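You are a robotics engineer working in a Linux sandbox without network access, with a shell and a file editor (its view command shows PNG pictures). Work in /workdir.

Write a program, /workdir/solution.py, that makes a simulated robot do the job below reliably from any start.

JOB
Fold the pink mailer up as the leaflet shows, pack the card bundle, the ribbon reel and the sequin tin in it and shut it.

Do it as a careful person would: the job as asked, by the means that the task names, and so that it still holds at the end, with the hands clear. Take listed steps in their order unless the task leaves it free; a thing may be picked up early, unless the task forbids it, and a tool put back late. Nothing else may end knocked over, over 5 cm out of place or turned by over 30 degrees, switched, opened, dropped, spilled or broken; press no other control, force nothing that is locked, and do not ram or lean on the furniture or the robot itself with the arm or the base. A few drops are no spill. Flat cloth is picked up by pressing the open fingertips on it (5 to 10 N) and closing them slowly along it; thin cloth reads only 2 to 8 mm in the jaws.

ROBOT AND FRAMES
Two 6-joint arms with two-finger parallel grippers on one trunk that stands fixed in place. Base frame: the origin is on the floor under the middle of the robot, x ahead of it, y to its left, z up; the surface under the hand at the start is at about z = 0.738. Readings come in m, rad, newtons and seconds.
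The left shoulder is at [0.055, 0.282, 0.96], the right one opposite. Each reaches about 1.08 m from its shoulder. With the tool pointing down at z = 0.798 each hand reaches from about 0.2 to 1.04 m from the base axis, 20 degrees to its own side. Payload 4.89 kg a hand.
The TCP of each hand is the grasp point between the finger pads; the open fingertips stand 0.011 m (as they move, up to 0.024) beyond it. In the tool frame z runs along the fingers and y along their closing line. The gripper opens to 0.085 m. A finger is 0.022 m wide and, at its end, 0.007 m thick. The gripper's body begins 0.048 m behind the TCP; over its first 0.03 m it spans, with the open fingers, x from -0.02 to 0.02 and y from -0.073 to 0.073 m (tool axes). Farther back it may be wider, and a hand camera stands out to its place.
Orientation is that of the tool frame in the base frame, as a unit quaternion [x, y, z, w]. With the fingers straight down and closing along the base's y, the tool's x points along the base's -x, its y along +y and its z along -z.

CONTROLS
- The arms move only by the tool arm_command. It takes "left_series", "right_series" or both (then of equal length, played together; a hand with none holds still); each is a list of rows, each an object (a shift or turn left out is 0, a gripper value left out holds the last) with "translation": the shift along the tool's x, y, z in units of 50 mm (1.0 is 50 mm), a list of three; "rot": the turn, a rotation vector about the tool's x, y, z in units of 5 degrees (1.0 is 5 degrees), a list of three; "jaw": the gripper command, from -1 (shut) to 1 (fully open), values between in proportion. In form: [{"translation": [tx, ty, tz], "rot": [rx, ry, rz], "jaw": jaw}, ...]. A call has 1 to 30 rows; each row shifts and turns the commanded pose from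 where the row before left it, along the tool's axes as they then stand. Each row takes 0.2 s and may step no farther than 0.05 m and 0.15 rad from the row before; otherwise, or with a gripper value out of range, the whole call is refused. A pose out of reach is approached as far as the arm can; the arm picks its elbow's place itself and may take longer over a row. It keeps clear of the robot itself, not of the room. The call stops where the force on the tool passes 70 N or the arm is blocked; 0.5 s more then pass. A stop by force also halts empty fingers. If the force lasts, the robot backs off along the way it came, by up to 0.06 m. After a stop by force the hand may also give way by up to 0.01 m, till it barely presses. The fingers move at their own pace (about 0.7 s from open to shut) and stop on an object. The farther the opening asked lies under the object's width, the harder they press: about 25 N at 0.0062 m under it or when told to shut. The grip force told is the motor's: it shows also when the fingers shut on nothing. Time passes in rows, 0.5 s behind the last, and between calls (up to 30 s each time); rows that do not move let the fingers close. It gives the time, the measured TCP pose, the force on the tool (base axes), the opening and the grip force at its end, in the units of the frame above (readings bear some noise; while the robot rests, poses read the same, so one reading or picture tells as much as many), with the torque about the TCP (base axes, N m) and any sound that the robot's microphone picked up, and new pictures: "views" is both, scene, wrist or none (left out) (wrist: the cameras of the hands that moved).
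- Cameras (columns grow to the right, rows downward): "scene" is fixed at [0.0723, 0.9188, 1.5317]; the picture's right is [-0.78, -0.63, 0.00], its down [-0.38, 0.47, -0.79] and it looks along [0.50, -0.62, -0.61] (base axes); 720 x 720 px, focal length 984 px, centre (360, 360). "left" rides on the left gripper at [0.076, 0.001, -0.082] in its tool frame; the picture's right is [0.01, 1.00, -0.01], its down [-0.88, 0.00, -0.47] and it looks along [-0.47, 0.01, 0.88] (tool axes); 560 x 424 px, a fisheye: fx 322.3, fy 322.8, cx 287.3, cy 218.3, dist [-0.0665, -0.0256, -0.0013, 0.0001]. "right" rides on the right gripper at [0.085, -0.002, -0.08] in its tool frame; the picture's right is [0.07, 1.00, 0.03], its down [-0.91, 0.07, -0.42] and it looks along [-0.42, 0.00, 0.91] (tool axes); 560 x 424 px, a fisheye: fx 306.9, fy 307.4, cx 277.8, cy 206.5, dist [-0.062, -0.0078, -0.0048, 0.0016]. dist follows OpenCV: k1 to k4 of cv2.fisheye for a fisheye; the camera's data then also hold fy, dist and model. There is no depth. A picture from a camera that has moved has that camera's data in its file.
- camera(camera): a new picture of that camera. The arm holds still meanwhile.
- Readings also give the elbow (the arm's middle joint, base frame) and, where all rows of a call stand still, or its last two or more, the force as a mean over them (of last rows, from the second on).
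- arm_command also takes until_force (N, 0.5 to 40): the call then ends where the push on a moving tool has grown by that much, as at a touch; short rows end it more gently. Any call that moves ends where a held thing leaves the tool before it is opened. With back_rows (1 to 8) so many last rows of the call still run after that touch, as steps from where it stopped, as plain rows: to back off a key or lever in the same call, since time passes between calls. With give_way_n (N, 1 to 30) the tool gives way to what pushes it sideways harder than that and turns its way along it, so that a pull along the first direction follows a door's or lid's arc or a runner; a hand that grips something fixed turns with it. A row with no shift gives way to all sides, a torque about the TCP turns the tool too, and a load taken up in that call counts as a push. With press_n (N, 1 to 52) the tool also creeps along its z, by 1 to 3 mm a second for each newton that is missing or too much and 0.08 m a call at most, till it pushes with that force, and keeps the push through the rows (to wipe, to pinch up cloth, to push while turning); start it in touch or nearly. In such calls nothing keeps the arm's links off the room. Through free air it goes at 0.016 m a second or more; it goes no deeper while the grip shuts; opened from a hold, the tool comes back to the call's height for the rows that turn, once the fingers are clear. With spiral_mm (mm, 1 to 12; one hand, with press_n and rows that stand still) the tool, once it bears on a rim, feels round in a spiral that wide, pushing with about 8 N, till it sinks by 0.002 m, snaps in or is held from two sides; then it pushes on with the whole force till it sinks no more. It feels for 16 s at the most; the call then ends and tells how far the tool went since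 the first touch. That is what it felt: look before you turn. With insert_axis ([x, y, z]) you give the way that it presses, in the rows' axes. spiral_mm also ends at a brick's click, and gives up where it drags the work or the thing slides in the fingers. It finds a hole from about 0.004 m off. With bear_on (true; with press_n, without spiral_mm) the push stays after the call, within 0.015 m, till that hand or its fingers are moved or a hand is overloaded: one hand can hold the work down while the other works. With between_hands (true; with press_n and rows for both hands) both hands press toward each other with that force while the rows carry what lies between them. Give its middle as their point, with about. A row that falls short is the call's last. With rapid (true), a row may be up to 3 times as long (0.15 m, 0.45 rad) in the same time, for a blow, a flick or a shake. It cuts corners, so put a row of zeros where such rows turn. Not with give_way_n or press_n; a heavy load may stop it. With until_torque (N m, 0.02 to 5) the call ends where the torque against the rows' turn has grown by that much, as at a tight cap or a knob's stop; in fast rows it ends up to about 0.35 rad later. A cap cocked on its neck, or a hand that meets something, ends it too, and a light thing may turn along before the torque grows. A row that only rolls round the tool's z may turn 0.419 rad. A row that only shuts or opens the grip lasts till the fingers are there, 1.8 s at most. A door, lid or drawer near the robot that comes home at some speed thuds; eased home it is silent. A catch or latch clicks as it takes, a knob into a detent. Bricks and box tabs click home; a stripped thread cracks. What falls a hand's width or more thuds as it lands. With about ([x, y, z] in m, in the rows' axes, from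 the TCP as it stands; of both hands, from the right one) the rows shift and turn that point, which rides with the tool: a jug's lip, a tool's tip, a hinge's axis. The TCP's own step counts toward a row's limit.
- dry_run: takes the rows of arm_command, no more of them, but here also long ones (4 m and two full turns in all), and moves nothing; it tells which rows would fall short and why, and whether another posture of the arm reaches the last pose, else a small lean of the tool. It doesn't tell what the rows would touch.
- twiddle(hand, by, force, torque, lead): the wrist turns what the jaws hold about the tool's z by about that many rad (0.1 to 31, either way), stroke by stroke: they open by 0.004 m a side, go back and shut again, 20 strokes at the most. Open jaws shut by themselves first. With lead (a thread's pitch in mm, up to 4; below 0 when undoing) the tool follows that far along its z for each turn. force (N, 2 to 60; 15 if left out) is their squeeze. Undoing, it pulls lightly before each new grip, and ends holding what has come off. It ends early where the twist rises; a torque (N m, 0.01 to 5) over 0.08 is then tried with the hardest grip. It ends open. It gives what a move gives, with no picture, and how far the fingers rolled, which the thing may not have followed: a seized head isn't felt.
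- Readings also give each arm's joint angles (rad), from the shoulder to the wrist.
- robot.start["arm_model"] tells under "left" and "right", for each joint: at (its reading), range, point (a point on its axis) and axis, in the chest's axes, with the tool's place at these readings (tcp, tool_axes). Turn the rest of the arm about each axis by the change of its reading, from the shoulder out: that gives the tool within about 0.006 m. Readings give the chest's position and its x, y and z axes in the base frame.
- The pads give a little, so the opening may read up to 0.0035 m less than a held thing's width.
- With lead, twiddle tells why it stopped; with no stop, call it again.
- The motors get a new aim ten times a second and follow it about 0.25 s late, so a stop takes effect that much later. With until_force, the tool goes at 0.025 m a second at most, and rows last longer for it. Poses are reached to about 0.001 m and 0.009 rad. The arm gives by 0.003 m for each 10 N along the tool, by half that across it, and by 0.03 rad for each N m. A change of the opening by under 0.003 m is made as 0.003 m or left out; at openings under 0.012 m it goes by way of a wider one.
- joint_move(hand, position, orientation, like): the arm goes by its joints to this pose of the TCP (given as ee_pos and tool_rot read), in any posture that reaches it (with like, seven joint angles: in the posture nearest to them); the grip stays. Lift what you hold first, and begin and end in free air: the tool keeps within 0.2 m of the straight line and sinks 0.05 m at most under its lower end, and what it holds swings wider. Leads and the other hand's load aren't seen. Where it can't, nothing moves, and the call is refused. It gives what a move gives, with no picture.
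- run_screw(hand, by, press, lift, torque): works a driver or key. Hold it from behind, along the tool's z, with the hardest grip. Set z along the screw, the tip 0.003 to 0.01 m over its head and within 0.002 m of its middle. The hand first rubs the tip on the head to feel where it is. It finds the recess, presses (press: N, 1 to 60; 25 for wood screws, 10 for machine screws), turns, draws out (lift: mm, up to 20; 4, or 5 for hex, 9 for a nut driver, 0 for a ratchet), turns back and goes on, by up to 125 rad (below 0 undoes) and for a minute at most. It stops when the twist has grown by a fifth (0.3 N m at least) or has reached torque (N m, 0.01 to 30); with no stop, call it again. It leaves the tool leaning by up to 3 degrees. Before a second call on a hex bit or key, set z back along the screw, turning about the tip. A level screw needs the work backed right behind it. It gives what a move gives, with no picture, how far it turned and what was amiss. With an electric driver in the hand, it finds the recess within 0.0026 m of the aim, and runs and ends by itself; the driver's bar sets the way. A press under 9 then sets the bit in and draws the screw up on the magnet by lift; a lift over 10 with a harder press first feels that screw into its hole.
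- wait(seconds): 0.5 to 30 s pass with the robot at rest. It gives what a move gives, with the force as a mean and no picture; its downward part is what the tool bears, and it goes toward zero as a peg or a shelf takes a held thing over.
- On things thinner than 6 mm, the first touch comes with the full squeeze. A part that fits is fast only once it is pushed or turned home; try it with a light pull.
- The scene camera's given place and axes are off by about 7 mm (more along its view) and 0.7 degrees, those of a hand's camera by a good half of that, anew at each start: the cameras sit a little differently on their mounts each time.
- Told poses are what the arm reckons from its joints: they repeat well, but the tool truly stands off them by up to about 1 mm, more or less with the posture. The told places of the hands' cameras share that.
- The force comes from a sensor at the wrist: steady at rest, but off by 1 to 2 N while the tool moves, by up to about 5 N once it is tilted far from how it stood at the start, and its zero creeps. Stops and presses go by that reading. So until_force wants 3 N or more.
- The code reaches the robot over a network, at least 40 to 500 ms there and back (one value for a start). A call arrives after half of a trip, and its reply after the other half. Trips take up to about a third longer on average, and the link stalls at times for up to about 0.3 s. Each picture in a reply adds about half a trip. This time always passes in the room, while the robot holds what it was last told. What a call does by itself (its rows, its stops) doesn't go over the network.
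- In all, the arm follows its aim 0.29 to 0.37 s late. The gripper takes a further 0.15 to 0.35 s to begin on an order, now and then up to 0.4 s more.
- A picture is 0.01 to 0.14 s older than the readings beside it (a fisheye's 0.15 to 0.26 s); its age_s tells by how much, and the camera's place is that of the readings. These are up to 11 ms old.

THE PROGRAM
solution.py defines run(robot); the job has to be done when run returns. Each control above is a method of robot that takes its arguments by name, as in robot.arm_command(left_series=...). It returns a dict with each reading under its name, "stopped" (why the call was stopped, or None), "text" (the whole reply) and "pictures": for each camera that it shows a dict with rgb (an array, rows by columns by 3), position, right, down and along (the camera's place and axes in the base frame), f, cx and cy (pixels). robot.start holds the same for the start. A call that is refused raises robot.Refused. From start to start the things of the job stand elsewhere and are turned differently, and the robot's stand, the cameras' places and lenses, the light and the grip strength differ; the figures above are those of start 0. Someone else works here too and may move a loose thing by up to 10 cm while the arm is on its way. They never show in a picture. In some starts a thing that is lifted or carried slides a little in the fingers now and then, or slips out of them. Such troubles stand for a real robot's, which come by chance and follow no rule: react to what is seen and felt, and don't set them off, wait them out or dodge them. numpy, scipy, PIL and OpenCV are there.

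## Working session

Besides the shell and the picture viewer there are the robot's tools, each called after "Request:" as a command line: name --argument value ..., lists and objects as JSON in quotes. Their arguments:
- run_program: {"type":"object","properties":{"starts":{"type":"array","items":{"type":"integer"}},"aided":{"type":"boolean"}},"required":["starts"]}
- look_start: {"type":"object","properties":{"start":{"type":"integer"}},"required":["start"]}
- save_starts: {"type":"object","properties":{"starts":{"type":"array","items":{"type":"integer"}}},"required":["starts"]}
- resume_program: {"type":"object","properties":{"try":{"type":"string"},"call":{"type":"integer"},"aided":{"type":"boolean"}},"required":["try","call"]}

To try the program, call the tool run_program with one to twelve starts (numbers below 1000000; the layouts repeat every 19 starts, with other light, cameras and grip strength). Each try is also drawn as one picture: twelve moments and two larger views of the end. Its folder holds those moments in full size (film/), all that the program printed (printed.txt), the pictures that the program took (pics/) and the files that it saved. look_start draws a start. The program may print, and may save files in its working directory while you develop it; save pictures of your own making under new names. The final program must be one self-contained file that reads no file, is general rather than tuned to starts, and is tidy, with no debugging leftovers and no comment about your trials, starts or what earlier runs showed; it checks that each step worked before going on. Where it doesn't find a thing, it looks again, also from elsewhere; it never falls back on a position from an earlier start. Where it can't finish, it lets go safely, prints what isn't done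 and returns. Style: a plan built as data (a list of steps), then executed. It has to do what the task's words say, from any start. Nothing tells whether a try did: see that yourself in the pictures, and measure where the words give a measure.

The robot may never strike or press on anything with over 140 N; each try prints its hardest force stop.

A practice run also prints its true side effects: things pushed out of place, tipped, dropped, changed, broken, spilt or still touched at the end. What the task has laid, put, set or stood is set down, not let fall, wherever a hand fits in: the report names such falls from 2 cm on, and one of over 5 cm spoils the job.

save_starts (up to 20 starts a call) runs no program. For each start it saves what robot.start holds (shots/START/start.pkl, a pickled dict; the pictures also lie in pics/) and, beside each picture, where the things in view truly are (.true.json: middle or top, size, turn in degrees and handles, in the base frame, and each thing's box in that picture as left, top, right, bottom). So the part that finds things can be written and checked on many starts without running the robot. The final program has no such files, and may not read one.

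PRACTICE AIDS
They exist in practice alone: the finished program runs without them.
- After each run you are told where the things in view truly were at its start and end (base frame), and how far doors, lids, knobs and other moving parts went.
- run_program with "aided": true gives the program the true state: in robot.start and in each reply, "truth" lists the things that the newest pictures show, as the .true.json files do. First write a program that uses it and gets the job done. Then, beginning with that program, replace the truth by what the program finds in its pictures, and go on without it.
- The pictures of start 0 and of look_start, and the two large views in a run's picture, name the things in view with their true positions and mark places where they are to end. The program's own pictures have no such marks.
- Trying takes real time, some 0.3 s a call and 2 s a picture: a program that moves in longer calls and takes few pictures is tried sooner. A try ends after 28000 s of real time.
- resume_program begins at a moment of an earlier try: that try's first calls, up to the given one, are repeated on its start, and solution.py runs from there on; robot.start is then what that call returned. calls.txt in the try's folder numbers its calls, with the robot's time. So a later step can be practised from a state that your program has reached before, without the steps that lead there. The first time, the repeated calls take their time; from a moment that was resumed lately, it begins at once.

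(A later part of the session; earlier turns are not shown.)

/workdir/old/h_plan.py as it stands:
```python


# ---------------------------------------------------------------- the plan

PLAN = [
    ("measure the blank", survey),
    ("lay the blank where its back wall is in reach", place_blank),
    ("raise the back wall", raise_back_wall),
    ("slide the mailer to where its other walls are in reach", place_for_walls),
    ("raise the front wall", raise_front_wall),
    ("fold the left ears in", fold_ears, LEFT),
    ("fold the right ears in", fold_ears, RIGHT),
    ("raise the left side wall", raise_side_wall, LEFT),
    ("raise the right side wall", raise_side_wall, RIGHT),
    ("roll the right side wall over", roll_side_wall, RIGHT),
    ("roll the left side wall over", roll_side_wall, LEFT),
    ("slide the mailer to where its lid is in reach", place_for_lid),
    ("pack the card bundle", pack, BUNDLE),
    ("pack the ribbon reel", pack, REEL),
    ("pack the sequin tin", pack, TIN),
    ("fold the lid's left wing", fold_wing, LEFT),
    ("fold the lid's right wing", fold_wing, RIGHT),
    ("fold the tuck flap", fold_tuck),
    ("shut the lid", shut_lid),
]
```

```bash
cd /workdir && cat src/c_vision.py src/d_moves.py src/h_plan.py
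```

```text
# ------------------------------------------------------------------ vision

BLACK = 0.3     # the robot's fingers are darker than this share of the table's light
COARSE = 3      # the rough search looks at every third pixel


class Camera:
    """What is learnt about a camera: the table's tint in its pictures, and how it sits off its told place."""

    def __init__(self, picture):
        self.mount = np.zeros(6)    # a shift and a turn in the camera's axes
        log = np.log(smoothed(picture) + 8).reshape(-1, 3)
        tints = (log - log[:, 1:2])[log[:, 1] > np.percentile(log[:, 1], 60)]
        self.white = np.median(tints, axis=0)
        for _ in range(3):
            off = abs(tints - self.white).max(axis=1)
            self.white = np.median(tints[off <= np.median(off)], axis=0)


def smoothed(picture):
    return cv2.GaussianBlur(np.asarray(picture["rgb"], np.float32), (0, 0), 0.7)


class View:
    """A picture, with maps of its colours. Red and blue are told against green."""

    def __init__(self, picture, camera):
        self.picture, self.mount, rgb = picture, camera.mount, smoothed(picture)
        self.light = rgb.max(axis=2) / np.percentile(rgb.max(axis=2), 85)
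        red, self.green, blue = np.moveaxis(np.log(rgb + 8) - camera.white, 2, 0)
        self.red, self.blue = red - self.green, blue - self.green
        self.pink = self.red + self.blue
        card = (self.red > 0.13) & (self.blue > -0.13) & (self.blue < 0.12 + 0.4 * self.red) & (self.light > 0.15)
        self.votes = np.where(card, 1.0, -1.0 * (self.light > BLACK))[::COARSE, ::COARSE].copy()

    @property
    def placing(self):
        told = np.column_stack([self.picture[name] for name in ("right", "down", "along")])
        return self.picture["position"] + told @ self.mount[:3], told @ Rotation.from_rotvec(self.mount[3:]).as_matrix()

    def pixels(self, points):
        lens, (eye, axes) = self.picture, self.placing
        rays = (points - eye) @ axes
        across = np.hypot(rays[..., 0], rays[..., 1]) + 1e-9
        angle = np.minimum(np.arctan2(across, rays[..., 2]), 1.3)
        if lens.get("model") == "fisheye":
            radius = angle * np.polyval([*lens["dist"][::-1], 1], angle ** 2)
        else:
            radius = np.tan(angle)
        focal = lens["f"], lens.get("fy", lens["f"])
        return (radius / across)[..., None] * rays[..., :2] * focal + (lens["cx"], lens["cy"])

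    @staticmethod
    def sample(image, pixels):
        return ndimage.map_coordinates(image, [pixels[..., 1], pixels[..., 0]], order=1)


def rims(mailer):
    """Points round each panel, in the mailer's frame."""
    outlines = [mailer.folded(panel, mailer.outline(panel)) for panel in PANELS]
    return [np.linspace(corners, np.roll(corners, -1, axis=0), 3, endpoint=False, axis=1).reshape(-1, 3)
            for corners in outlines]


def overlap(mailer, views, outlines=None):
    """By how much the pink pixels outnumber the others where the mailer would show."""
    outlines, total = outlines or rims(mailer), 0.0
    points, ends = mailer.world(np.vstack(outlines)), np.cumsum([0] + [len(outline) for outline in outlines])
    for view in views:
        pixels, covered = (view.pixels(points) * 16 / COARSE).astype(np.int32), np.zeros(view.votes.shape, np.uint8)
        for first, last in zip(ends, ends[1:]):
            cv2.fillPoly(covered, [pixels[first:last]], 1, shift=4)
        total += view.votes[covered.view(bool)].sum()
    return total


def moved(mailer, x=0.0, y=0.0, yaw=0.0, folds=()):
    """The mailer shifted and turned by so much, with these (panel, angle) added to its folds."""
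    folds = {panel: float(np.clip(mailer.folds.get(panel, 0) + by, -10, 125)) for panel, by in folds}
    return replace(mailer, origin=mailer.origin + (x, y, 0), yaw=mailer.yaw + yaw, folds={**mailer.folds, **folds})


def settle(mailer, views, loose=()):
    """Shifts the mailer and turns its loose panels in ever smaller strides while that covers more pink."""
    best = overlap(mailer, views)
    for stride in (28, 16, 8, 4, 2):
        changes = [change for by in (stride, -stride) for change in (
            {"x": by * 0.002}, {"y": by * 0.002}, {"yaw": by}, *({"folds": [(panel, 2 * by)]} for panel in loose),
            *({"folds": [(panel, 2 * by), (mailer.hinge(panel)[0], -by)]}
              for panel in loose if mailer.hinge(panel)[0] in loose))]
        improved = True
        while improved:
            score, number = max((overlap(moved(mailer, **change), views), number) for number, change in enumerate(changes))
            improved = score > best + 0.003 * abs(best)
            if improved:
                best, mailer = score, moved(mailer, **changes[number])
    return mailer


def search(mailer, views):
    """Looks for the mailer, folded as it is, all over the table in front of the robot."""
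    outlines = rims(mailer)
    yaws = mailer.yaw + np.arange(-60, 61, 30) if mailer.folds else np.arange(-180, 180, 30)
    places = [replace(mailer, origin=np.array([x, y, mailer.origin[2]]), yaw=yaw)
              for x, y, yaw in product(np.arange(0.3, 0.95, 0.07), np.arange(-0.56, 0.57, 0.07), yaws)]
    places.sort(key=lambda place: -overlap(place, views, outlines))
    return max((settle(place, views) for place in places[:12]), key=lambda place: overlap(place, views, outlines))


def has_moved(mailer, views):
    """Whether the views show the mailer clearly off its place."""
    found = settle(mailer, views)
    return np.linalg.norm(found.origin - mailer.origin) > 0.015 and overlap(mailer, views) < 0.8 * overlap(found, views)


def card_depths(mailer, eye, points, without=False):
    """Where each ray from the eye first meets the mailer, without one panel, as a share of the way to its point."""
    eye, rays = mailer.local(eye), mailer.local(points) - mailer.local(eye)
    nearest = np.full(len(rays), np.inf)
    for panel in set(PANELS) - {without}:
        axes, shift = mailer.placing(panel)
        start, ways, corners = (eye - shift) @ axes, rays @ axes, mailer.outline(panel)
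        depth = (BOARD / 2 - start[2]) / (ways[:, 2] + 1e-12)
        hits = start + depth[:, None] * ways
        sides = np.cross(np.roll(corners, -1, axis=0) - corners, hits[:, None] - corners)[..., 2]
        met = ((sides > 0).all(axis=1) | (sides < 0).all(axis=1)) & (depth > 0) & (depth < nearest)
        nearest[met] = depth[met]
    return nearest


def edge_points(mailer, marks):
    """Places marks, each (panel's number, edge's number, share of that edge, face), in the base frame.

    Gives the points and the directions of their edges.
    """
    points, ways = np.zeros((2, len(marks), 3))
    for number in np.unique(marks[:, 0]).astype(int):
        rows = marks[:, 0] == number
        corners, edges = mailer.outline(PANELS[number]), marks[rows, 1].astype(int)
        axes, shift = mailer.placing(PANELS[number])
        along = corners[edges] - corners[edges - 1]
        flat = corners[edges - 1] + marks[rows, 2:3] * along + marks[rows, 3:] * UP * BOARD / 2
        points[rows], ways[rows] = flat @ axes.T + shift, along @ axes.T
    return mailer.world(points), ways @ mailer.axes.T


def silhouette(mailer, eye):
    """Marks on those edges that the eye sees against the room, and for each the way off the card."""
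    marks = []
    for number, panel in enumerate(PANELS):
        (axes, shift), corners = mailer.placing(panel), mailer.outline(panel)
        face = np.sign((mailer.local(eye) - shift) @ axes[:, 2]) / 2
        for edge, span in enumerate(np.linalg.norm(corners - np.roll(corners, 1, axis=0), axis=1)):
            count = int(span / 0.007)
            marks += [(number, edge, (index + 0.5) / count, face) for index in range(count)]
    marks = np.array(marks)
    points, ways = edge_points(mailer, marks)
    off = np.cross(ways, points - eye)
    off /= np.linalg.norm(off, axis=1, keepdims=True)
    card = np.array([card_depths(mailer, eye, points + by * off) < np.inf for by in (-0.009, -0.003, 0.003, 0.009)])
    sense = (card[0] & card[1] & ~card[2] & ~card[3]).astype(int) - (~card[0] & ~card[1] & card[2] & card[3])
    return marks[sense != 0], (off * sense[:, None])[sense != 0]


def find_drops(view, image, points, off, reach, darkest):
    """Looks, so far to both sides of an outline, for where an image falls off, away from what is darker than darkest.

    Gives which points found an edge, its pixels, and the directions of the search.
    """
    pixels = view.pixels(points)
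    normals = view.pixels(points + 0.001 * off) - pixels
    scale = np.linalg.norm(normals, axis=1, keepdims=True) + 1e-9
    normals, limits = normals / scale, np.clip(scale * reach * 1000, 3, 60)
    steps = np.arange(-limits.max() - 4, limits.max() + 4, 0.5)
    lines = pixels[:, None] + steps[:, None] * normals[:, None]
    drop = -8 * ndimage.gaussian_filter1d(view.sample(image, lines), 2.5, axis=1, order=1)
    drop *= ndimage.minimum_filter1d(view.sample(view.light, lines) > darkest, 15, axis=1) * (abs(steps) <= limits)
    best = np.argmax(drop * (1 - 0.3 * abs(steps) / limits), axis=1)
    peak = np.maximum(drop, 0) ** 4 * (abs(steps - steps[best, None]) < 2.2)
    found = drop[np.arange(len(best)), best] > 0.1
    shifts = peak[found] @ steps / peak[found].sum(axis=1)
    return found, pixels[found] + shifts[:, None] * normals[found], normals[found]


def match_edges(mailer, view, reach):
    """As find_drops, for where the pink ends round the mailer. The points are told by their marks."""
    marks, off = silhouette(mailer, view.placing[0])
    found, pixels, normals = find_drops(view, view.pink, edge_points(mailer, marks)[0], off, reach, BLACK)
    return marks[found], pixels, normals


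def softened(misses):
    """Misses for a least-squares fit, with the large ones counting less."""
    return np.sign(misses) * np.sqrt(np.log1p(misses ** 2))


def fit_mailer(mailer, views, reaches, loose=(), survey=False):
    """Moves the mailer, and turns its loose panels, until its silhouette matches the views.

    A survey also finds its sizes, the table's height and the cameras' mounts.
    Gives the mailer and the number of marks that agree.
    """
    mounts = list({id(view.mount): view.mount for view in views}.values()) if survey else []
    guess = np.concatenate([mailer.origin[:2], [mailer.yaw], [mailer.folds.get(panel, 0) for panel in loose]])
    spread = np.array([0.03, 0.03, 10] + [8] * len(loose))
    if survey:
        guess = np.concatenate([guess, [mailer.origin[2], mailer.length, mailer.width, mailer.height], *mounts])
        spread = np.concatenate([spread, [0.01] * 4, ([0.003] * 3 + [0.007] * 3) * len(mounts)])

    def built(changes):
        (x, y, yaw), angles, rest = np.split(guess + changes * spread, [3, 3 + len(loose)])
        trial = replace(mailer, origin=np.array([x, y, mailer.origin[2]]), yaw=yaw,
                        folds={**mailer.folds, **dict(zip(loose, angles))})
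        if survey:
            trial.origin[2], trial.length, trial.width, trial.height = rest[:4]
            for mount, values in zip(mounts, rest[4:].reshape(-1, 6)):
                mount[:] = values
        return trial

    def misses(changes, matches):
        marks, pixels, normals = map(np.concatenate, zip(*matches))
        points = np.split(edge_points(built(changes), marks)[0], np.cumsum([len(match[0]) for match in matches]))
        seen = np.concatenate([view.pixels(its_points) for view, its_points in zip(views, points)])
        return ((seen - pixels) * normals).sum(axis=1)

    def costs(changes, matches, blur):
        return np.concatenate([softened(misses(changes, matches) / blur), changes])

    changes = np.zeros(len(guess))
    for reach in reaches:
        matches = [match_edges(built(changes), view, reach) for view in views]
        changes = least_squares(costs, changes, args=(matches, 200 * reach), max_nfev=12).x
    agreeing = int((abs(misses(changes, matches)) < 1.5).sum())
    return built(changes), agreeing


def scan_fold(mailer, views, panel):
    """The angle at which the cut edges of a panel lie on the strongest edges in the views, also against other card."""
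    corners, angles, strengths = mailer.outline(panel), np.arange(-9, 121, 1.5), []
    marks = np.array([(PANELS.index(panel), edge, share, 0) for edge in range(1, len(corners))
                      for share in np.arange(0.1, 1, 0.005 / np.linalg.norm(corners[edge] - corners[edge - 1]))])
    points, ways = np.concatenate([edge_points(replace(mailer, folds={**mailer.folds, panel: angle}), marks)
                                   for angle in angles], axis=1)
    for view in views:
        eye, pixels = view.placing[0], view.pixels(points)
        along = view.pixels(points + 0.01 * ways) - pixels
        across = along[:, ::-1] * (1, -1) / np.linalg.norm(along, axis=1, keepdims=True)
        lines = pixels + np.arange(-2, 3)[:, None, None] * across
        shown = (view.sample(view.light, lines).max(axis=0) > BLACK) & (card_depths(mailer, eye, points, panel) > 0.99)
        strengths.append(np.where(shown, np.minimum(np.ptp(view.sample(view.green, lines), axis=0), 0.3), 0.1))
    return angles[np.reshape(strengths, (len(views), len(angles), -1)).sum(axis=(0, 2)).argmax()]


def measure(mailer, views, worked=()):
    """The mailer as the views show it, or None. The worked panels may stand far from where they are expected."""
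    flaps = [panel for panel in PANELS if panel and panel[0] in ("front ear", "back ear", "wing")]
    walls = [panel for panel in PANELS if panel not in flaps and (panel in worked or mailer.springy(panel))]
    guesses = [mailer, settle(mailer, views, [panel for panel in worked if panel in walls])]
    guesses += [replace(mailer, folds={**mailer.folds, **dict.fromkeys(worked, 0)})] if worked else []
    fits = [fit_mailer(guess, views, (0.015, 0.007, 0.003), walls) for guess in guesses]
    mailer, agreeing = max(fits, key=lambda fit: fit[1] + 10 * (fit is fits[0]))
    for panel in worked:
        if panel in flaps or panel == LID and mailer.folds[LID] > 80:
            mailer.folds[panel] = scan_fold(mailer, views, panel)
    return mailer if agreeing > 250 else None


# ------------------------------------------------------ looking and holding

@dataclass
class Job:
    """What the steps share."""
    arms: Arms
    cameras: dict                                # {name: Camera}
    mailer: Optional[Mailer] = None
    gifts: dict = field(default_factory=dict)    # {name: Gift}
    packed: set = field(default_factory=set)     # the names of those in the mailer
    gift_side: int = RIGHT                       # of the mailer, as they first lie

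    @property
    def near(self):
        """The side whose arm stands nearer to the mailer."""
        return min(HAND, key=lambda side: np.linalg.norm(self.arms.base[side] - self.mailer.origin))

    def views(self):
        """The pictures that came with the last reply."""
        return [View(picture, self.cameras[name]) for name, picture in sorted(self.arms.reply["pictures"].items())]


def view_pose(job, side, target, offset, camera_side):
    """A pose within reach that has the hand's camera at about this offset from a target, looking at it."""
    upright, home = tool_axes(camera_side), job.arms.homeward(side, target + offset)

    def looking(nearer):
        eye = target + offset + nearer * home
        axes = Rotation.align_vectors([target - eye], [upright @ (-0.36, 0, 1)])[0].as_matrix() @ upright
        return [Pose(eye - axes @ CAMERA, axes, OPEN)]

    return job.arms.easiest(side, map(looking, sorted(np.arange(-0.2, 0.41, 0.04), key=abs)))[0]


def outward(job, side):
    """The level direction from the mailer to where this hand waits."""
    return toward(np.clip(job.mailer.yaw, 0, 30) + side * 97)


def standby(job, side):
    """Where a hand waits: to its own side of the mailer, with its camera on it."""
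    out = outward(job, side)
    return view_pose(job, side, job.mailer.origin + UP * 0.05, 0.29 * (out + UP), out)


def room(job, side, poses):
    """How much a hand has to spare at these poses, of its reach and of its gap to the gifts."""
    balls, radii = map(np.concatenate, zip(*(job.arms.bulk(side, pose) for pose in poses)))
    return min(job.arms.slack(side, poses), *((gift.distances(balls) - radii).min() for gift in job.gifts.values()))


def approach(job, goals, height=0.1):
    """Brings hands down to {side: pose} from this height over it, if from there the mailer is still in its place."""
    job.arms.travel({side: [job.arms.within_reach(side, pose.shifted(UP * height))] for side, pose in goals.items()},
                    rest=1, views="both")
    if has_moved(job.mailer, job.views()):
        raise Failed("the mailer has been moved")
    job.arms.travel({side: [pose] for side, pose in goals.items()})


def withdraw(job):
    """Draws both hands back along their fingers and on to standby, where they take pictures."""
    arms, level = job.arms, job.mailer.origin[2] + job.mailer.top + 0.025
    for hindered in range(3):
        clear = {side: aim.backed(np.clip(level - arms.tip(side)[2], 0, 0.1)).shifted(UP * 0.03 * hindered)
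                 for side, aim in arms.aim.items()}
        with suppress(Failed):
            return arms.travel({side: [arms.within_reach(side, clear[side]), standby(job, side)] for side in HAND},
                               rest=2, views="both")
    raise Failed("the hands cannot get clear")


def let_go(job):
    """Sets a held gift down, opens the hands that hold something, and eases both off what they touch."""
    arms = job.arms
    arms.resync(*HAND)
    for side in filter(arms.gripping, HAND):
        with suppress(Failed):
            if arms.opening(side) > 0.035 and all(map(job.mailer.rolled, HAND)):
                arms.feel(side, UP * (job.mailer.origin[2] - arms.tip(side)[2]), 4, step=0.005)
            arms.set_jaws(side, min(OPEN, arms.opening(side) + 0.02))
    with suppress(Failed):
        arms.travel({side: [aim.backed(0.03)] for side, aim in arms.aim.items()}, step=0.01)


def pinch(job, side, pose, what):
    """Shuts a hand at this pose on one layer of card."""
    job.arms.move({side: [pose.opened(0)]}, rest=5)
    if not 0.0005 < job.arms.opening(side) < 0.006:
        raise Failed(f"{what} is not in the jaws")


def survey_poses(job, side):
    """Views of the blank from near and far, with the camera on different sides of the hand."""
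    mailer, out = job.mailer, outward(job, side)
    ahead, middle = np.cross(out, side * UP), mailer.world(U * 0.06)
    return [view_pose(job, side, middle, 0.2 * out - 0.1 * ahead + 0.44 * UP, -ahead - out),
            view_pose(job, side, mailer.origin + 0.07 * out, 0.11 * out - 0.06 * ahead + 0.23 * UP, 0.3 * out - ahead),
            view_pose(job, side, mailer.world(U * 0.17), 0.16 * out - 0.1 * ahead + 0.26 * UP, out - ahead),
            standby(job, side)]


def lookouts(job, views, spot):
    """Gives these views, and then others from high over the table, first as far ahead as a spot on it."""
    yield views
    for farther, aside in ((0, 0.2), (-0.17, 0.16), (0.2, 0.16), (0, 0.28)):
        ahead = np.clip(spot[0] + farther, 0.4, 0.95)
        poses = {side: view_pose(job, side, np.array([ahead, side * aside, spot[2]]), 0.46 * UP - 0.07 * U, -U) for side in HAND}
        job.arms.travel({side: [job.arms.within_reach(side, aim.shifted(UP * max(0, spot[2] + 0.3 - aim.at[2]))), poses[side]]
                         for side, aim in job.arms.aim.items()}, rest=2, views="both")
        yield job.views()


def find_mailer(job, model):
    """Looks all over the table for a mailer that is folded about as this model is."""
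    for views in lookouts(job, job.views(), model.origin):
        found = search(model, views)
        if overlap(found, views) > 1500:
            return found
    raise Failed("the mailer is not to be seen")


def find_gifts(job, views):
    """Looks all over the table for the gifts that are still to be packed. The next one must be found anew."""
    names = [name for name in GIFTS if name not in job.packed]
    table, found = job.mailer.origin[2], {}
    ahead = job.gifts[names[0]].top[0] if job.gifts else job.mailer.origin[0]
    for views in lookouts(job, views, (ahead, 0, table)):
        found.update(spot_gifts([name for name in names if name not in found], views, (0.65, 0, table + TRAY + GIFT_HEIGHT), 0.48))
        if names[0] in found and len({**job.gifts, **found}) == len(GIFTS):
            return job.gifts.update(found)
    raise Failed(f"the {next(name for name in names if name not in found)} is not to be seen")


def survey(job):
    """Finds the blank, measures it and the cameras' mounts in views from all round, and finds the gifts."""
    job.mailer = find_mailer(job, job.mailer or Mailer(np.array([0.6, 0, TABLE]), 0, *USUAL_MAILER))
    views = job.views()[:2]
    for number, poses in enumerate(zip(*(survey_poses(job, side) for side in HAND))):
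        job.arms.travel({side: [pose] for side, pose in zip(HAND, poses)}, rest=2, views="wrist" if number < 3 else "both")
        views += job.views()
    mailer, agreeing = fit_mailer(job.mailer, views, (0.025, 0.012, 0.005, 0.003), survey=True)
    if agreeing < 1400:
        for camera in job.cameras.values():
            camera.mount[:] = 0
        raise Failed("the views of the blank do not agree")
    job.mailer = mailer
    find_gifts(job, views)
    job.gift_side = LEFT if job.gifts[BUNDLE].top[1] > mailer.origin[1] else RIGHT


def review(job, worked=()):
    """Takes the hands away and measures where the mailer is now and how its panels stand."""
    for _ in range(3):
        withdraw(job)
        found = measure(job.mailer, job.views(), worked)
        job.mailer = found or find_mailer(job, job.mailer)
        if found:
            return
    raise Failed("the mailer does not look as it should")


# ---------------------------------------------------------------- the plan

class Step(NamedTuple):
    what: str
    act: Callable
    args: tuple = ()
    folds: dict = {}    # {panel: (the angle at which it should rest afterward, the least that will do)}


def ears(side):
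    return {(kind, side): (88, 70) for kind in ("back ear", "front ear")}


PLAN = [
    Step("find and measure the blank and the gifts", survey),
    Step("lay the blank where its back wall is in reach", place_blank),
    Step("raise the back wall", raise_back_wall, (), {BACK: (75, 55)}),
    Step("slide the mailer to where its other walls are in reach", place_for_walls),
    Step("raise the front wall", raise_front_wall, (), {FRONT: (72, 55)}),
    Step("fold the left ears in", fold_ears, (LEFT,), ears(LEFT)),
    Step("fold the right ears in", fold_ears, (RIGHT,), ears(RIGHT)),
    Step("raise the left side wall", raise_side_wall, (LEFT,), {("outer", LEFT): (52, 38)}),
    Step("raise the right side wall", raise_side_wall, (RIGHT,), {("outer", RIGHT): (52, 38)}),
    Step("roll the right side wall over", roll_side_wall, (RIGHT,), {("outer", RIGHT): (90, 70)}),
    Step("roll the left side wall over", roll_side_wall, (LEFT,), {("outer", LEFT): (90, 70)}),
    Step("slide the mailer to where its lid is in reach", place_for_lid),
    Step("pack the card bundle", pack, (BUNDLE,)),
    Step("pack the ribbon reel", pack, (REEL,)),
    Step("pack the sequin tin", pack, (TIN,)),
    Step("fold the lid's left wing", fold_wing, (LEFT,), {("wing", LEFT): (95, 85)}),
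    Step("fold the lid's right wing", fold_wing, (RIGHT,), {("wing", RIGHT): (95, 85)}),
    Step("fold the tuck flap", fold_tuck, (), {TUCK: (50, 33)}),
    Step("shut the lid", shut_lid, (), {LID: (91, 88), TUCK: (90, 60)}),
]
ATTEMPTS = 4


def attempt(job, step):
    """Does a step once, and looks at what came of it."""
    try:
        step.act(job, *step.args)
        job.mailer.folds.update({panel: usual for panel, (usual, _) in step.folds.items()})
    except Failed:
        let_go(job)
        raise
    finally:
        if job.mailer:
            review(job, list(step.folds))
    for panel, (_, least) in step.folds.items():
        if job.mailer.folds[panel] < least:
            raise Failed(f"the {panel[0]} panel stands at only {job.mailer.folds[panel]:.0f} degrees")


def carry_out(job, step):
    """Gives whether a step got done."""
    for _ in range(ATTEMPTS):
        try:
            attempt(job, step)
            return True
        except Failed as trouble:
            print(f"Could not {step.what}: {trouble}")
    return False


def run(robot):
    job = Job(Arms(robot), {name: Camera(picture) for name, picture in robot.start["pictures"].items()})
    for number, step in enumerate(PLAN):
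        if not carry_out(job, step):
            print("Not done: " + "; ".join(step.what for step in PLAN[number:]) + ".")
            return
    print("The mailer is folded, packed and shut.")
```

```bash
cd /workdir && cat dev/c dev/l dev/r dev/build.py dev/hooks.py; for s in 52 55; do dev/c $s $([ $s = 52 ] && echo "113 140" || echo "103 130") 200; done
```

```text
#!/bin/bash
# c start first last : log lines of these calls
/workdir/dev/l $1 | awk -v a=$2 -v b=$3 '$1+0>0{n=$1+0} n>=a&&n<=b' | grep -v "snap:" | sed -E '/^(==|TROUBLE)/s/ (F|B|[LR](fe|be|o|t|i|w))=(8[6-9]|9[0-7])//g; s/hand out of reach, approached as far as the arm can/OOR/' | cut -c1-${4:-170}
#!/bin/bash
# l [start] [grep pattern] : log of the newest run of that start
d=$(ls -d /workdir/runs/*_start${1:-*} | tail -1); echo $d; grep -E "${2:-.}" $(find $d -name log.txt)
#!/bin/bash
# r [run]: failures and end state of each try of the newest run
r=${1:-$(ls /workdir/runs | tail -1 | cut -d_ -f1)}; for d in $(ls -dv /workdir/runs/${r}_*); do echo "# $(basename $d) (L$(( ${d##*start} % 19 ))) $(grep -h '^== end' $d/log.txt | sed -E 's/ (F|B|[LR](fe|be|o|t|i|w))=(8[6-9]|9[0-7])//g; s/== end//')"; grep -hE "^FAILED|Error" $d/log.txt | cut -c1-${2:-150}; done
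#!/usr/bin/env python3
"""build.py final | build.py 'steps' [run call]"""
import sys,glob,os
os.chdir('/workdir')
src=''.join(open(f).read() for f in sorted(glob.glob('src/*.py')))
if sys.argv[1]!='final':
    state,n0=None,0
    if len(sys.argv)>2:
        n0=int(sys.argv[3]); state=open(glob.glob(f'runs/{sys.argv[2]}*/**/state_{n0}.txt',recursive=True)[0]).read()
    src+=f"\nATTEMPTS={os.environ.get('N','ATTEMPTS')}"+open('dev/hooks.py').read()+(open('dev/extra.py').read() if os.path.exists('dev/extra.py') else '')+f"\ndef run(robot):\n    return dev_run(robot,[{sys.argv[1]}],{state!r},{n0})\n"
compile(src,'solution.py','exec'); open('solution.py','w').write(src)


# ===== development hooks =====
import builtins, time as _time, pickle as _pickle, base64 as _b64, traceback as _tb, sys as _sys
def log(*a):
    with open('log.txt','a') as f: builtins.print(*a,file=f)
class Spy:
    def __init__(s,robot,n0):
        s.r=robot; s.start=robot.start; s.Refused=robot.Refused; s.n=n0; s.T={}; s.job=None; s.old={}; s.note(robot.start); s.verbose=True; s.step=''
    def note(s,r):
        new={t['name'].replace('pink mailer','').strip():t for t in r.get('truth',[])}
        s.T.update(new)
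        if s.job and s.job.mailer:
            for w,sg in (('back',1),('front',-1)):
                ax=[s.job.mailer.axes.T@new[k]['axis'] for k in ('left '+w+' ear','right '+w+' ear') if k in new]
                if w+' wall' not in new and ax and w+' wall' in s.T:
                    a=sum(x*np.sign(x[2]+1e-9) for x in ax); s.T[w+' wall']=dict(s.T[w+' wall'],now=float(np.degrees(np.arctan2(a[2],sg*a[0])))%180 if a[2]>.05 else 0)
    def joints(s,every=False):
        ab={'front wall':'F','back wall':'B','lid':'lid','tuck flap':'tuck'}
        for sd in ('left','right'):
            for k,v in (('front ear','fe'),('back ear','be'),('outer wall','o'),('wall top','t'),('inner wall','i'),('lid wing','w')): ab[sd+' '+k]=sd[0].upper()+v
        out=[]
        for k,v in ab.items():
            if k in s.T and (abs(s.T[k]['now']-s.old.get(k,0))>=1.5 or every and abs(s.T[k]['now'])>1): out.append(f"{v}={s.T[k]['now']:.0f}"); s.old[k]=s.T[k]['now']
        if '' in s.T and s.job and s.job.mailer:
            m=s.T['']; M=s.job.mailer; d=M.local(m['centre'])*1000; st=np.array([*d,wrapped(m['yaw']+90-M.yaw),m['tilt']])
            if every or np.abs(st-s.old.get('',0)).max()>1.3: out.append(f"|box({d[0]:.0f},{d[1]:.0f},{d[2]:.0f}) y{st[3]:.0f} t{m['tilt']}"); s.old['']=st
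        return ' '.join(out)
    def __getattr__(s,name):
        f=getattr(s.r,name)
        def call(**k):
            r=f(**k); s.n+=1; s.note(r)
            if r.get('pictures'):
                with open('seen.txt','a') as g: builtins.print(_b64.b64encode(_pickle.dumps(dict(n=s.n,step=s.step,model=freeze(s.job.mailer),T=s.T,fresh=[t['name'] for t in r.get('truth',[])],open={h:r.get(h+'_opening') for h in HAND.values()}))).decode(),file=g)
            fr=_sys._getframe(1)
            while 'self' in fr.f_locals: fr=fr.f_back
            o=f"{s.n} {fr.f_code.co_name[:12]}:{fr.f_lineno-fr.f_code.co_firstlineno} "
            for sd,h in HAND.items():
                if (h+'_series' in k or name=='wait') and s.job and s.job.mailer:
                    A=s.job.mailer.axes; F=A.T@r[h+'_ft_force']; e=A.T@(r[h+'_ee_pos']-s.job.arms.aim[sd].at)*1000
                    o+=f"{h[0]}"+(f" F({F[0]:.0f},{F[1]:.0f},{F[2]:.0f})" if np.abs(F).max()>1.8 else '')+(f" e({e[0]:.0f},{e[1]:.0f},{e[2]:.0f})" if np.abs(e).max()>1.5 else '')+(f" o{r[h+'_opening']*1000:.1f}" if r[h+'_opening']>0.0002 else '')+"; "
                elif s.job and s.job.mailer and name!='camera' and np.abs(r[h+'_ft_force']).max()>6:
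                    A=s.job.mailer.axes; F=A.T@r[h+'_ft_force']; d=A.T@np.subtract(r[h+'_ee_pos'],s.job.arms.reply[h+'_ee_pos'])*1000
                    if np.abs(F-s.old.get(h,0)).max()>2.5 or np.abs(d).max()>1: o+=f"[{h[0]} F({F[0]:.0f},{F[1]:.0f},{F[2]:.0f})"+(f" d({d[0]:.0f},{d[1]:.0f},{d[2]:.0f})" if np.abs(d).max()>1 else '')+"] "; s.old[h]=F
            extra=[l for l in r['text'].split('\n') if l and not l.startswith(('time','left_','right_','chest','left joints','right joints')) and 'picture' not in l and 'camera' not in l]
            extra=['touch' if 'as much as was asked' in e else 'LEFT-TOOL' if 'left the tool' in e else e[:130] for e in extra]
            if s.verbose or [e for e in extra if e!='touch']: log(o+s.joints(),*extra)
            return r
        return call
def snap(job,*cams):
    for c in cams or ('scene',): job.arms.robot.camera(camera=c)
NAMES={FRONT:'front wall',BACK:'back wall',LID:'lid',TUCK:'tuck flap',**{(k,sd):h+' '+n for sd,h in HAND.items() for k,n in (('front ear','front ear'),('back ear','back ear'),('outer','outer wall'),('rim','wall top'),('inner','inner wall'),('wing','lid wing'))}}
def watch(spy):
    G=globals(); _measure,_fit,_has_moved,_fit_gift,_let_go,_attempt=measure,fit_mailer,has_moved,fit_gift,let_go,attempt; last={}
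    def w_fit(*a,**k):
        r=_fit(*a,**k); last['n']=r[1]
        if k.get('survey') and '' in spy.T: log('  survey',r[1],np.round(1000*np.subtract([r[0].length,r[0].width],spy.T['']['size'][:2]),1))
        return r
    def w_measure(m,views,worked=()):
        f=_measure(m,views,worked); T=spy.T
        log('  seen',last['n'],*([f"{NAMES[p]}={f.folds[p]:.0f}/{T.get(NAMES[p],{}).get('now',np.nan):.0f}" for p in f.folds if p in worked or NAMES[p] in T and abs(T[NAMES[p]]['now']-f.folds[p])>6 and f.springy(p)] if f else ['NONE']))
        return f
    def w_moved(m,views):
        for k in GIFTS:
            p=spy.job.arms.pose(spy.job.gift_side)
            if k in spy.step: log('  inhand',np.round(1000*(spy.T[k]['centre']-p.at)@p.axes),spy.T[k].get('tilt'))
        f=settle(m,views); d=np.linalg.norm(f.origin-m.origin); q=overlap(m,views)/max(1,overlap(f,views))
        if q<.9: log(f'  moved? {d*1000:.0f}mm {q:.2f}')
        return _has_moved(m,views) if d>.008 else False
    def w_gift(g,*a):
        f=_fit_gift(g,*a); t=spy.T.get(g.name)
        log('  gift',g.name,f and t and np.round(1000*np.array([*(f.top-t['centre'])[:2],f.width-t['size'][1]]),1)); return f
    def w_let_go(job):
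        log('TROUBLE',repr(_sys.exc_info()[1]),spy.joints(True),gift_log(job)); snap(job,'scene','left','right'); _let_go(job)
    def w_attempt(job,step):
        spy.step=step.act.__name__+str(step.args); log('==',step.act.__name__,*step.args,f"t={job.arms.reply['time']:.0f} call={spy.n}",spy.joints(True),gift_log(job))
        try: _attempt(job,step)
        except Failed as e: log('FAILED',spy.step,f'call={spy.n}',str(e)[:100]); raise
        finally: save_state(job)
    G.update(measure=w_measure,fit_mailer=w_fit,has_moved=w_moved,fit_gift=w_gift,let_go=w_let_go,attempt=w_attempt)
def gift_log(job):
    T=job.arms.robot.T
    return ' '.join(f"{k[:4]}{np.round(job.mailer.local(T[k]['centre'])*1000).astype(int).tolist()}t{T[k].get('tilt')}" for k in (BUNDLE,REEL,TIN) if k in T and job.mailer and abs(job.mailer.local(T[k]['centre'])[1])<.15)
def P(a,b=None): return PLAN[a:b]
def dev_run(robot,steps,state=None,n0=0,verbose=True):
    spy=Spy(robot,n0); spy.verbose=verbose; job=Job(Arms(spy),{} if state else {k:Camera(p) for k,p in robot.start['pictures'].items()}); spy.job=job; t0=_time.time(); watch(spy)
    if state:
        d=_pickle.loads(_b64.b64decode(state)); job.arms.aim={k:Pose(*v) for k,v in d.pop('aim').items()}
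        spy.T={**d.pop('T'),**spy.T}
        for k,v in d.items(): setattr(job,k,thaw(v))
    ok=False
    try: ok=all(carry_out(job,step if isinstance(step,Step) else Step('x',step[0],step[1:])) for step in steps)
    except Exception: log('FAILED CRASH',_tb.format_exc())
    log('== end','DONE' if ok else 'GAVE UP',f"t={job.arms.reply['time']:.0f} real={_time.time()-t0:.0f} call={spy.n}",spy.joints(True),gift_log(job))
    return job
def save_state(job):
    spy=job.arms.robot; d={k:freeze(v) for k,v in vars(job).items() if k!='arms'}; d['T']=spy.T
    d['aim']={k:tuple(v) for k,v in job.arms.aim.items()}
    open(f'state_{spy.n}.txt','w').write(_b64.b64encode(_pickle.dumps(d)).decode())
def freeze(v):
    if isinstance(v,(Mailer,Gift,Camera)): return ('@',type(v).__name__,{k:freeze(x) for k,x in vars(v).items()})
    if isinstance(v,dict): return {k:freeze(x) for k,x in v.items()}
    if isinstance(v,list): return [freeze(x) for x in v]
    return v
def thaw(v):
    if isinstance(v,tuple) and len(v)==3 and isinstance(v[0],str) and v[0]=='@':
        o=object.__new__(globals()[v[1]]); vars(o).update({k:thaw(x) for k,x in v[2].items()}); return o
    if isinstance(v,dict): return {k:thaw(x) for k,x in v.items()}
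    if isinstance(v,list): return [thaw(x) for x in v]
    return v
113 withdraw:7 l o85.3; r o85.3; 
  seen 486 right outer wall=51/49
== roll_side_wall -1 t=360 call=113 F=77 B=63 Lo=49 Lt=1 Li=1 Ro=49 Rt=1 Ri=1 |box(1,1,1) y0 t0 
114 approach:2 l o85.3; 
115 approach:6 l o85.3; 
116 square_walls:6 l o85.3; 
117 square_walls:7 l o85.3; 
118 square_walls:8 l F(-0,-1,7) e(1,0,-16) o86.4; F=78 B=66
119 square_walls:10 l F(-1,1,6) e(0,-0,-16) o70.7; F=90 B=78
120 square_walls:10 l F(-1,1,5) e(1,-0,-12) o55.6; F=92 B=79 Lfe=88 Lo=46
121 square_walls:6 l e(-1,0,-3) o54.8; F=78 B=75 Lfe=87
122 square_walls:7 l o85.3; 
123 square_walls:8 l F(0,0,7) e(0,0,-17) o86.7; F=80 B=78
124 square_walls:10 l F(-1,-1,10) e(0,-0,-17) o71.6; F=91 B=87 lid=-2 Lo=44
125 square_walls:10 l F(-0,-1,4) e(-0,0,-14) o54.8; B=85 |box(6,2,1) y0 t0 LEFT-TOOL
126 square_walls:10 l F(-3,-1,10) e(-1,0,-15) o55.6; Lfe=88
127 square_walls:10 l F(-3,0,7) e(-1,0,-17) o43.2; B=74 |box(16,2,1) y-1 t0
128 square_walls:10 l F(-3,1,8) e(-1,1,-18) o31.3; |box(21,2,1) y-1 t0
129 square_walls:12 l F(-3,-1,17) o31.3; 
130 square_walls:19 l F(-1,-1,6) e(0,-0,-4) o30.5; 
131 square_walls:19 l F(1,-1,3) e(1,-1,-4) o29.2; F=89 LEFT-TOOL
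132 square_walls:19 l F(1,-0,2) o28.9; F=85
133 square_walls:19 l F(1,1,3) o29.2; F=88
134 roll_side_wa:16 r o58.3; 
135 roll_side_wa:17 r F(-0,1,3) e(1,-0,2) o58.3; Rbe=100 Ro=90 Rt=63 Ri=14 |box(18,2,1) y-2 t0
136 roll_side_wa:19 r F(1,13,30) e(1,6,21) o48.1; Lfe=85 Rbe=89 Rt=32 Ri=105 |box(17,-1,1) y-1 t0
137 roll_side_wa:22 r F(-2,14,42) e(0,9,28) o39.2; Lo=42 Ri=111 |box(17,-3,1) y-1 t0
138 roll_side_wa:23 r F(4,10,26) e(2,4,17) o64.8; Lfe=81 Lo=36 Rt=34 Ri=109 |box(13,-15,1) y1 t0
139 roll_side_wa:26 r F(-2,2,5) e(1,1,4) o60.8; B=76 Lo=34 Ri=111 |box(12,-17,1) y1 t0
140 roll_side_wa:22 r F(-3,-4,7) e(0,1,4) o54.3; B=78 Rbe=91 Rt=39 Ri=113
103 withdraw:7 l o85.1; r o85.1; 
  seen 393 right back ear=92/98 right outer wall=51/49
== roll_side_wall -1 t=329 call=103 F=77 B=63 Lo=49 Lt=1 Li=1 Lw=1 Rbe=98 Ro=49 Rt=1 Ri=1 |box(1,1,3) y-0 t0 
104 approach:2 l o85.1; 
105 approach:6 l o85.1; 
106 square_walls:6 l o85.1; 
107 square_walls:7 l o85.1; 
108 square_walls:8 l F(-0,-1,7) e(0,-0,-13) o86.5; B=65 Rbe=92
109 square_walls:10 l F(-0,-1,6) e(-0,-0,-13) o70.0; F=89 B=76 Lo=47
110 square_walls:10 l F(-0,-1,8) e(-0,-0,-12) o56.0; F=92 B=80 Lo=40
111 square_walls:6 l e(-1,-0,-2) o54.3; F=78 B=76
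112 square_walls:7 l o85.1; 
113 square_walls:8 l F(0,0,8) e(-0,-0,-15) o86.8; F=81 B=78
114 square_walls:10 l F(-0,-0,5) e(-1,-0,-13) o71.7; F=87 B=82 Lw=-1 LEFT-TOOL
115 square_walls:10 l F(-0,-1,6) e(1,0,-14) o72.5; F=90
116 square_walls:10 l F(1,-0,5) e(-0,-0,-12) o56.3; F=92 B=84 Lo=38 |box(6,1,3) y-0 t0 LEFT-TOOL
117 square_walls:10 l F(-1,-1,9) e(0,0,-12) o56.8; 
118 square_walls:10 l F(-3,-0,10) e(-1,0,-11) o41.2; B=76 |box(12,1,3) y-0 t0
119 square_walls:10 l F(-2,-0,10) e(-1,0,-11) o30.8; |box(18,1,3) y-1 t0
120 square_walls:12 l F(-0,1,14) e(1,0,-6) o30.8; B=74 |box(24,1,3) y-1 t0
121 square_walls:19 l F(1,-1,4) e(-0,-0,-5) o30.5; Lfe=88
122 square_walls:19 l F(1,0,4) e(-0,0,-4) o29.7; F=89
123 square_walls:19 l F(1,0,3) e(-0,0,-3) o29.7; 
124 roll_side_wa:16 r F(-2,-0,1) o58.5; 
125 roll_side_wa:17 r F(-0,2,3) e(0,-0,2) o58.5; Rbe=100 Ro=90 Rt=64 Ri=14 |box(22,2,3) y-2 t0
126 roll_side_wa:19 r F(-2,11,29) e(1,5,19) o49.6; F=87 Rbe=89 Rt=32 Ri=106 |box(21,-3,3) y-1 t0
127 roll_side_wa:22 r F(3,14,22) e(1,5,14) o58.0; Lfe=81 Lo=35 Ri=109 |box(16,-14,3) y1 t0
128 roll_side_wa:23 r F(3,8,25) e(2,4,15) o71.7; B=76 |box(15,-17,3) y2 t0
129 roll_side_wa:26 r F(-1,1,7) e(0,1,4) o64.1; Lo=32 Ri=111 |box(14,-19,3) y1 t0
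130 roll_side_wa:22 r F(-3,-3,9) e(-0,0,5) o57.1; B=78 Rbe=92 Rt=39
```

```bash
cd /workdir && for d in runs/052_* runs/053_* runs/05[4-9]_*; do if grep -q "square_walls" $d/log.txt; then echo "# $(basename $d) L$(( ${d##*start} % 19 ))"; awk '/== roll_side_wall -1/{c++} c==1' $d/log.txt | grep -E "== roll_side_wall -1|square_walls" | sed -E 's/== roll_side_wall -1 t=[0-9]+ call=[0-9]+//; s/^[0-9]+ square_walls:[0-9]+ l//; s/ F\([^)]*\)//; s/ e\([-0-9]*,[-0-9]*,([-0-9]*)\)/ z\1/; s/ [LR](fe|be|o|t|i|w)=[-0-9]*//g; s/ lid=[-0-9]*//; s/\|box\(([-0-9]*),[^)]*\) y[-0-9]* t[0-9]*/bx\1/; s/;//; s/LEFT-TOOL/LT/' | tr -s ' ' | tr '\n' '|' | cut -c1-520; echo; fi; done
```

```text
# 052_start39 L1
 F=70 B=66 bx0 | z-15 o86.4 F=74 B=70| z-21 o73.1 F=91 B=85| z-18 o58.1 F=92 B=88| z-19 o42.2 B=91| z-21 o29.9 F=90 B=88 LT| z-22 o30.3 B=90| z-25 o30.9 F=92 B=92| z-4 o29.6 | z-5 o29.9 F=89 B=89| z-6 o29.9 |

# 052_start40 L2
 F=59 B=59 bx-0 | z-15 o86.4 F=63 B=64| z-29 o73.9 F=84 B=84| z-31 o59.3 F=90 B=89| z-28 o43.9 | z-24 o30.7| z-24 o31.9 | z-4 o30.5| z-6 o29.5 F=87 B=88| z-7 o29.5 |

# 052_start41 L3
 F=67 B=64 bx1 | z-16 o86.4 F=71 B=68| z-24 o73.3 F=91 B=85| z-24 o58.2 F=92 B=91| z-24 o42.9 | z-25 o30.1 | z-27 o31.7 B=92| z-4 o30.1 | z-5 o29.4 F=89 B=90| z-6 o29.4 |

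# 052_start42 L4
 F=70 B=63 bx0 | z-14 o86.1 | z-23 o74.2 F=91 B=84| z-21 o59.2 B=86 bx3| z-16 o42.2 | z-18 o30.4 B=89 bx5| z-24 o32.3 B=92| z-4 o30.1| z-4 o30.1 F=87 B=87| z-3 o30.4 |

# 053_start43 L5
 F=55 B=65 bx0 | z-16 o86.9 F=60| z-24 o75.7 F=76 B=84| z-22 o59.7 F=81 B=89| z-24 o45.2 F=87| z-24 o32.0 F=90 B=90| z-26 o34.3| z-4 o32.5 | z-5 o31.3 F=88 B=89| z-5 o31.3 |

# 053_start44 L6
 F=59 B=61 bx0 | z-16 o87.1 F=63 B=64| z-31 o77.3 F=83 B=85| z-31 o77.3 | z-31 o77.3 | z-31 o77.7 | z-36 o87.8 B=82| z-4 o86.4 F=82| z-4 o84.0 | z-4 o84.0 |

# 053_start45 L7
 F=68 B=63 bx-0 | z-15 o86.4 F=72 B=67| z-24 o74.8 F=90 B=84| z-22 o58.8 B=89| z-23 o44.0 F=92| z-23 o30.4 | z-25 o32.1 B=92| z-4 o30.4| z-4 o30.0 F=88 B=89| z-4 o30.0 |

# 053_start46 L8
 F=53 B=64 bx1 | z-14 o86.1 | z-16 o72.4 F=68 B=77| z-21 o59.2 F=78 B=88| z-21 o43.0 F=84| z-23 o31.5 F=88| z-25 o32.9 B=91| z-3 o31.1 B=89| z-4 o30.4 F=86| z-5 o30.4 B=87|

# 053_start48 L10
 F=64 B=64 bx-0 | z-17 o87.0 F=69 B=66| z-20 o73.3 F=85 B=82| z-19 o58.5 F=91 B=86| z-18 o42.9 | z-18 o28.5 LT| z-19 o29.3| z-21 o30.0 B=89| z-4 o30.0| z-6 o29.3 F=88 B=86| z-5 o28.9 F=86 B=84|

# 053_start49 L11
 F=68 B=62 bx1 | z-15 o85.9 B=65| z-27 o73.2 F=89 B=84| z-30 o58.0 F=92 B=92| z-31 o42.8 | z-26 o29.3| z-26 o30.0 | z-5 o29.5 | z-6 o29.3 F=89 B=89| z-6 o29.3 |

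# 053_start50 L12
 F=67 B=63 bx1 | z-15 o86.4 F=70 B=66| z-21 o72.0 F=88 B=83| z-22 o57.2 F=92 B=89| z-22 o42.4 | z-23 o28.0 | z-25 o31.2 B=90| z-5 o29.6 | z-5 o29.6 F=88 B=87| z-6 o29.6 |

# 057_start44 L6
 F=72 B=58 bx1 | o85.1 | o85.1 | z-16 o86.8 B=61| z-19 o73.1 F=87 B=74| z-19 o58.4 F=90 B=80| z-3 o54.9 F=72 B=75| o84.7 | z-18 o87.5 F=75 B=77| z-18 o73.1 F=86 B=87| z-19 o58.8 F=90 B=90| z-20 o42.7| z-21 o30.8 F=92 B=91| o31.5| z-5 o30.4 | z-6 o29.7 F=89 B=89| z-7 o29.0 |

# 058_start44 L6
 F=72 B=75 bx1 | o85.1 | o85.1 | z-18 o87.5 F=76 B=77| z-18 o72.8 F=85 B=87| z-17 o57.7 F=87 B=89| z-3 o53.9 F=72 B=74| o85.1 | z-18 o87.8 F=76 B=77| z-18 o73.1 F=87 B=87| z-19 o59.2 B=90| z-20 o43.0 F=89| z-21 o31.1| o31.1| z-4 o30.8| z-6 o30.1 F=87| z-5 o28.7 F=85 B=87|

# 059_start51 L13
 F=69 B=61 bx-0 | o85.1 | o85.1 | z-15 o86.7 B=62| z-20 o74.4 F=86 B=78| z-19 o58.4 F=89 B=84| z-2 o55.7 F=69 B=75| o85.1 | z-15 o86.4 F=71| z-15 o72.8 F=82 B=86| z-13 o57.3 F=86 B=91| z-10 o40.3 F=81 B=92| z-12 o28.0 B=88| z-6 o31.2 F=87 B=92| z-3 o30.4 F=85 B=90| z-3 o28.8 F=82 B=86| z-3 o28.8 |

# 059_start52 L14
 F=77 B=63 bx1 | o85.3 | o85.3 | z-16 o86.4 F=78 B=66| z-16 o70.7 F=90 B=78| z-12 o55.6 F=92 B=79| z-3 o54.8 F=78 B=75| o85.3 | z-17 o86.7 F=80 B=78| z-17 o71.6 F=91 B=87| z-14 o54.8 B=85 bx6 LT| z-15 o55.6| z-17 o43.2 B=74 bx16| z-18 o31.3 bx21| o31.3 | z-4 o30.5 | z-4 o29.2 F=89 LT| o28.9 F=85| o29.2 F=88|

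# 059_start53 L15
 F=77 B=63 bx0 | o84.8 | o84.8 | z-15 o86.5 B=66| z-15 o72.5 F=87 B=75| z-16 o56.8 F=91 B=84| z-2 o54.0 F=78 B=75| o84.8 | z-16 o86.7 F=80 B=77| z-17 o72.5 F=91 B=85| z-13 o57.3 | z-9 o40.8 B=80 bx2 LT| z-11 o39.5 F=89| z-15 o29.3 F=92 B=86| z-6 o30.7 B=91| z-3 o29.5 F=90| z-4 o28.8 F=88 B=87| z-4 o28.8 |

# 059_start54 L16
 F=72 B=62 bx0 | o85.3 | o85.3 | z-15 o86.4 F=74 B=64| z-21 o72.8 F=91 B=81| z-19 o57.1 F=92 B=84| z-3 o54.4 F=72 B=76 LT| o54.7 | o85.3 | z-14 o86.4 F=75| z-14 o71.7 F=88 B=88| z-12 o54.4 LT| z-14 o55.1 | z-16 o41.1 F=91 B=90| z-19 o27.5 | z-5 o30.9 | z-4 o29.6| z-4 o29.2 F=88 B=85| z-4 o29.2 |

# 059_start55 L17
 F=77 B=63 bx1 | o85.1 | o85.1 | z-13 o86.5 B=65| z-13 o70.0 F=89 B=76| z-12 o56.0 F=92 B=80| z-2 o54.3 F=78 B=76| o85.1 | z-15 o86.8 F=81 B=78| z-13 o71.7 F=87 B=82 LT| z-14 o72.5 F=90| z-12 o56.3 F=92 B=84 bx6 LT| z-12 o56.8 | z-11 o41.2 B=76 bx12| z-11 o30.8 bx18| z-6 o30.8 B=74 bx24| z-5 o30.5| z-4 o29.7 F=89| z-3 o29.7 |

# 059_start56 L18
 F=73 B=60 bx1 | o85.3 | o85.3 | z-16 o87.1 F=75 B=64| z-20 o74.4 F=89 B=77| z-18 o58.3 F=90 B=82| z-3 o54.2 F=73 B=75 LT| o54.2 | o85.3 | z-17 o87.7 F=77 B=78| z-17 o74.4 F=87 B=86| z-18 o58.9 F=89 B=90| z-18 o44.0| z-20 o31.6 | o32.9 F=91 B=92| z-4 o31.3 | z-6 o30.4 F=88 B=89| z-6 o29.5 |

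# 059_start57 L0
 F=77 B=66 bx1 | o85.1 | o85.1 | z-16 o86.8 F=80 B=70| z-17 o71.6 F=90 B=81| z-15 o56.3 F=92 bx7| z-2 o54.4 F=78 B=76| o85.1 | z-19 o86.8 F=84 B=80| z-17 o68.4 F=92 B=86 bx11 LT| z-20 o72.4 | z-24 o57.2 bx21| z-23 o41.9 B=76| z-22 o30.4 bx17| o30.4 | z-5 o29.5 | z-6 o28.4 B=74 bx12 LT| o27.2 F=90 bx8| o27.5 F=92 B=71|

# 059_start58 L1
 F=77 B=65 bx-1 | o85.2 | o85.2 | z-16 o86.4 F=80 B=70| z-18 o72.5 F=88 B=82| z-18 o57.1 F=92 B=89| z-4 o54.5 F=79 B=76| o85.2 | z-17 o86.4 F=83 B=80| z-15 o71.3 F=90 B=87| z-13 o53.3 F=91 B=92| z-11 o40.3 F=82| z-14 o28.1 F=84| z-7 o30.0 F=91| z-3 o29.3 F=88 B=90| z-3 o28.3 F=86 B=89| z-3 o28.3 |

# 059_start64 L7
 F=77 B=64 bx1 | o85.1 | o85.1 | z-17 o86.5 F=80 B=68| z-18 o71.6 F=91 B=79| z-14 o53.5 bx5 LT| z-11 o54.8 F=88 B=76| z-2 o54.1 F=78| o85.1 | z-18 o86.8 F=82 B=78| z-17 o69.6 F=91 B=85 bx7 LT| z-19 o70.0 B=86| z-17 o57.1 B=82 bx16 LT| z-21 o57.8 B=73 bx19| z-23 o43.2 bx21| z-22 o29.7 bx18| o30.0 | z-5 o29.7 | z-5 o28.4 bx16 LT| o28.1 F=86| o28.1 F=88|

# 059_start66 L9
 F=67 B=61 bx0 | o84.6 | o84.6 | z-17 o87.4 F=69 B=64| z-19 o73.3 F=83 B=77| z-20 o58.5 F=88 B=85| z-3 o52.6 F=67 B=75 LT| o56.2 | o84.6 | z-17 o87.0 F=69 B=77| z-16 o72.2 F=80 B=86| z-10 o55.8 F=78 LT| z-10 o56.2 F=76| z-13 o40.2 F=82 B=88| z-16 o28.5 F=88 B=90| z-4 o30.4 F=90| z-4 o30.0 | z-4 o28.5 F=85 B=84| z-4 o29.3 |
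```

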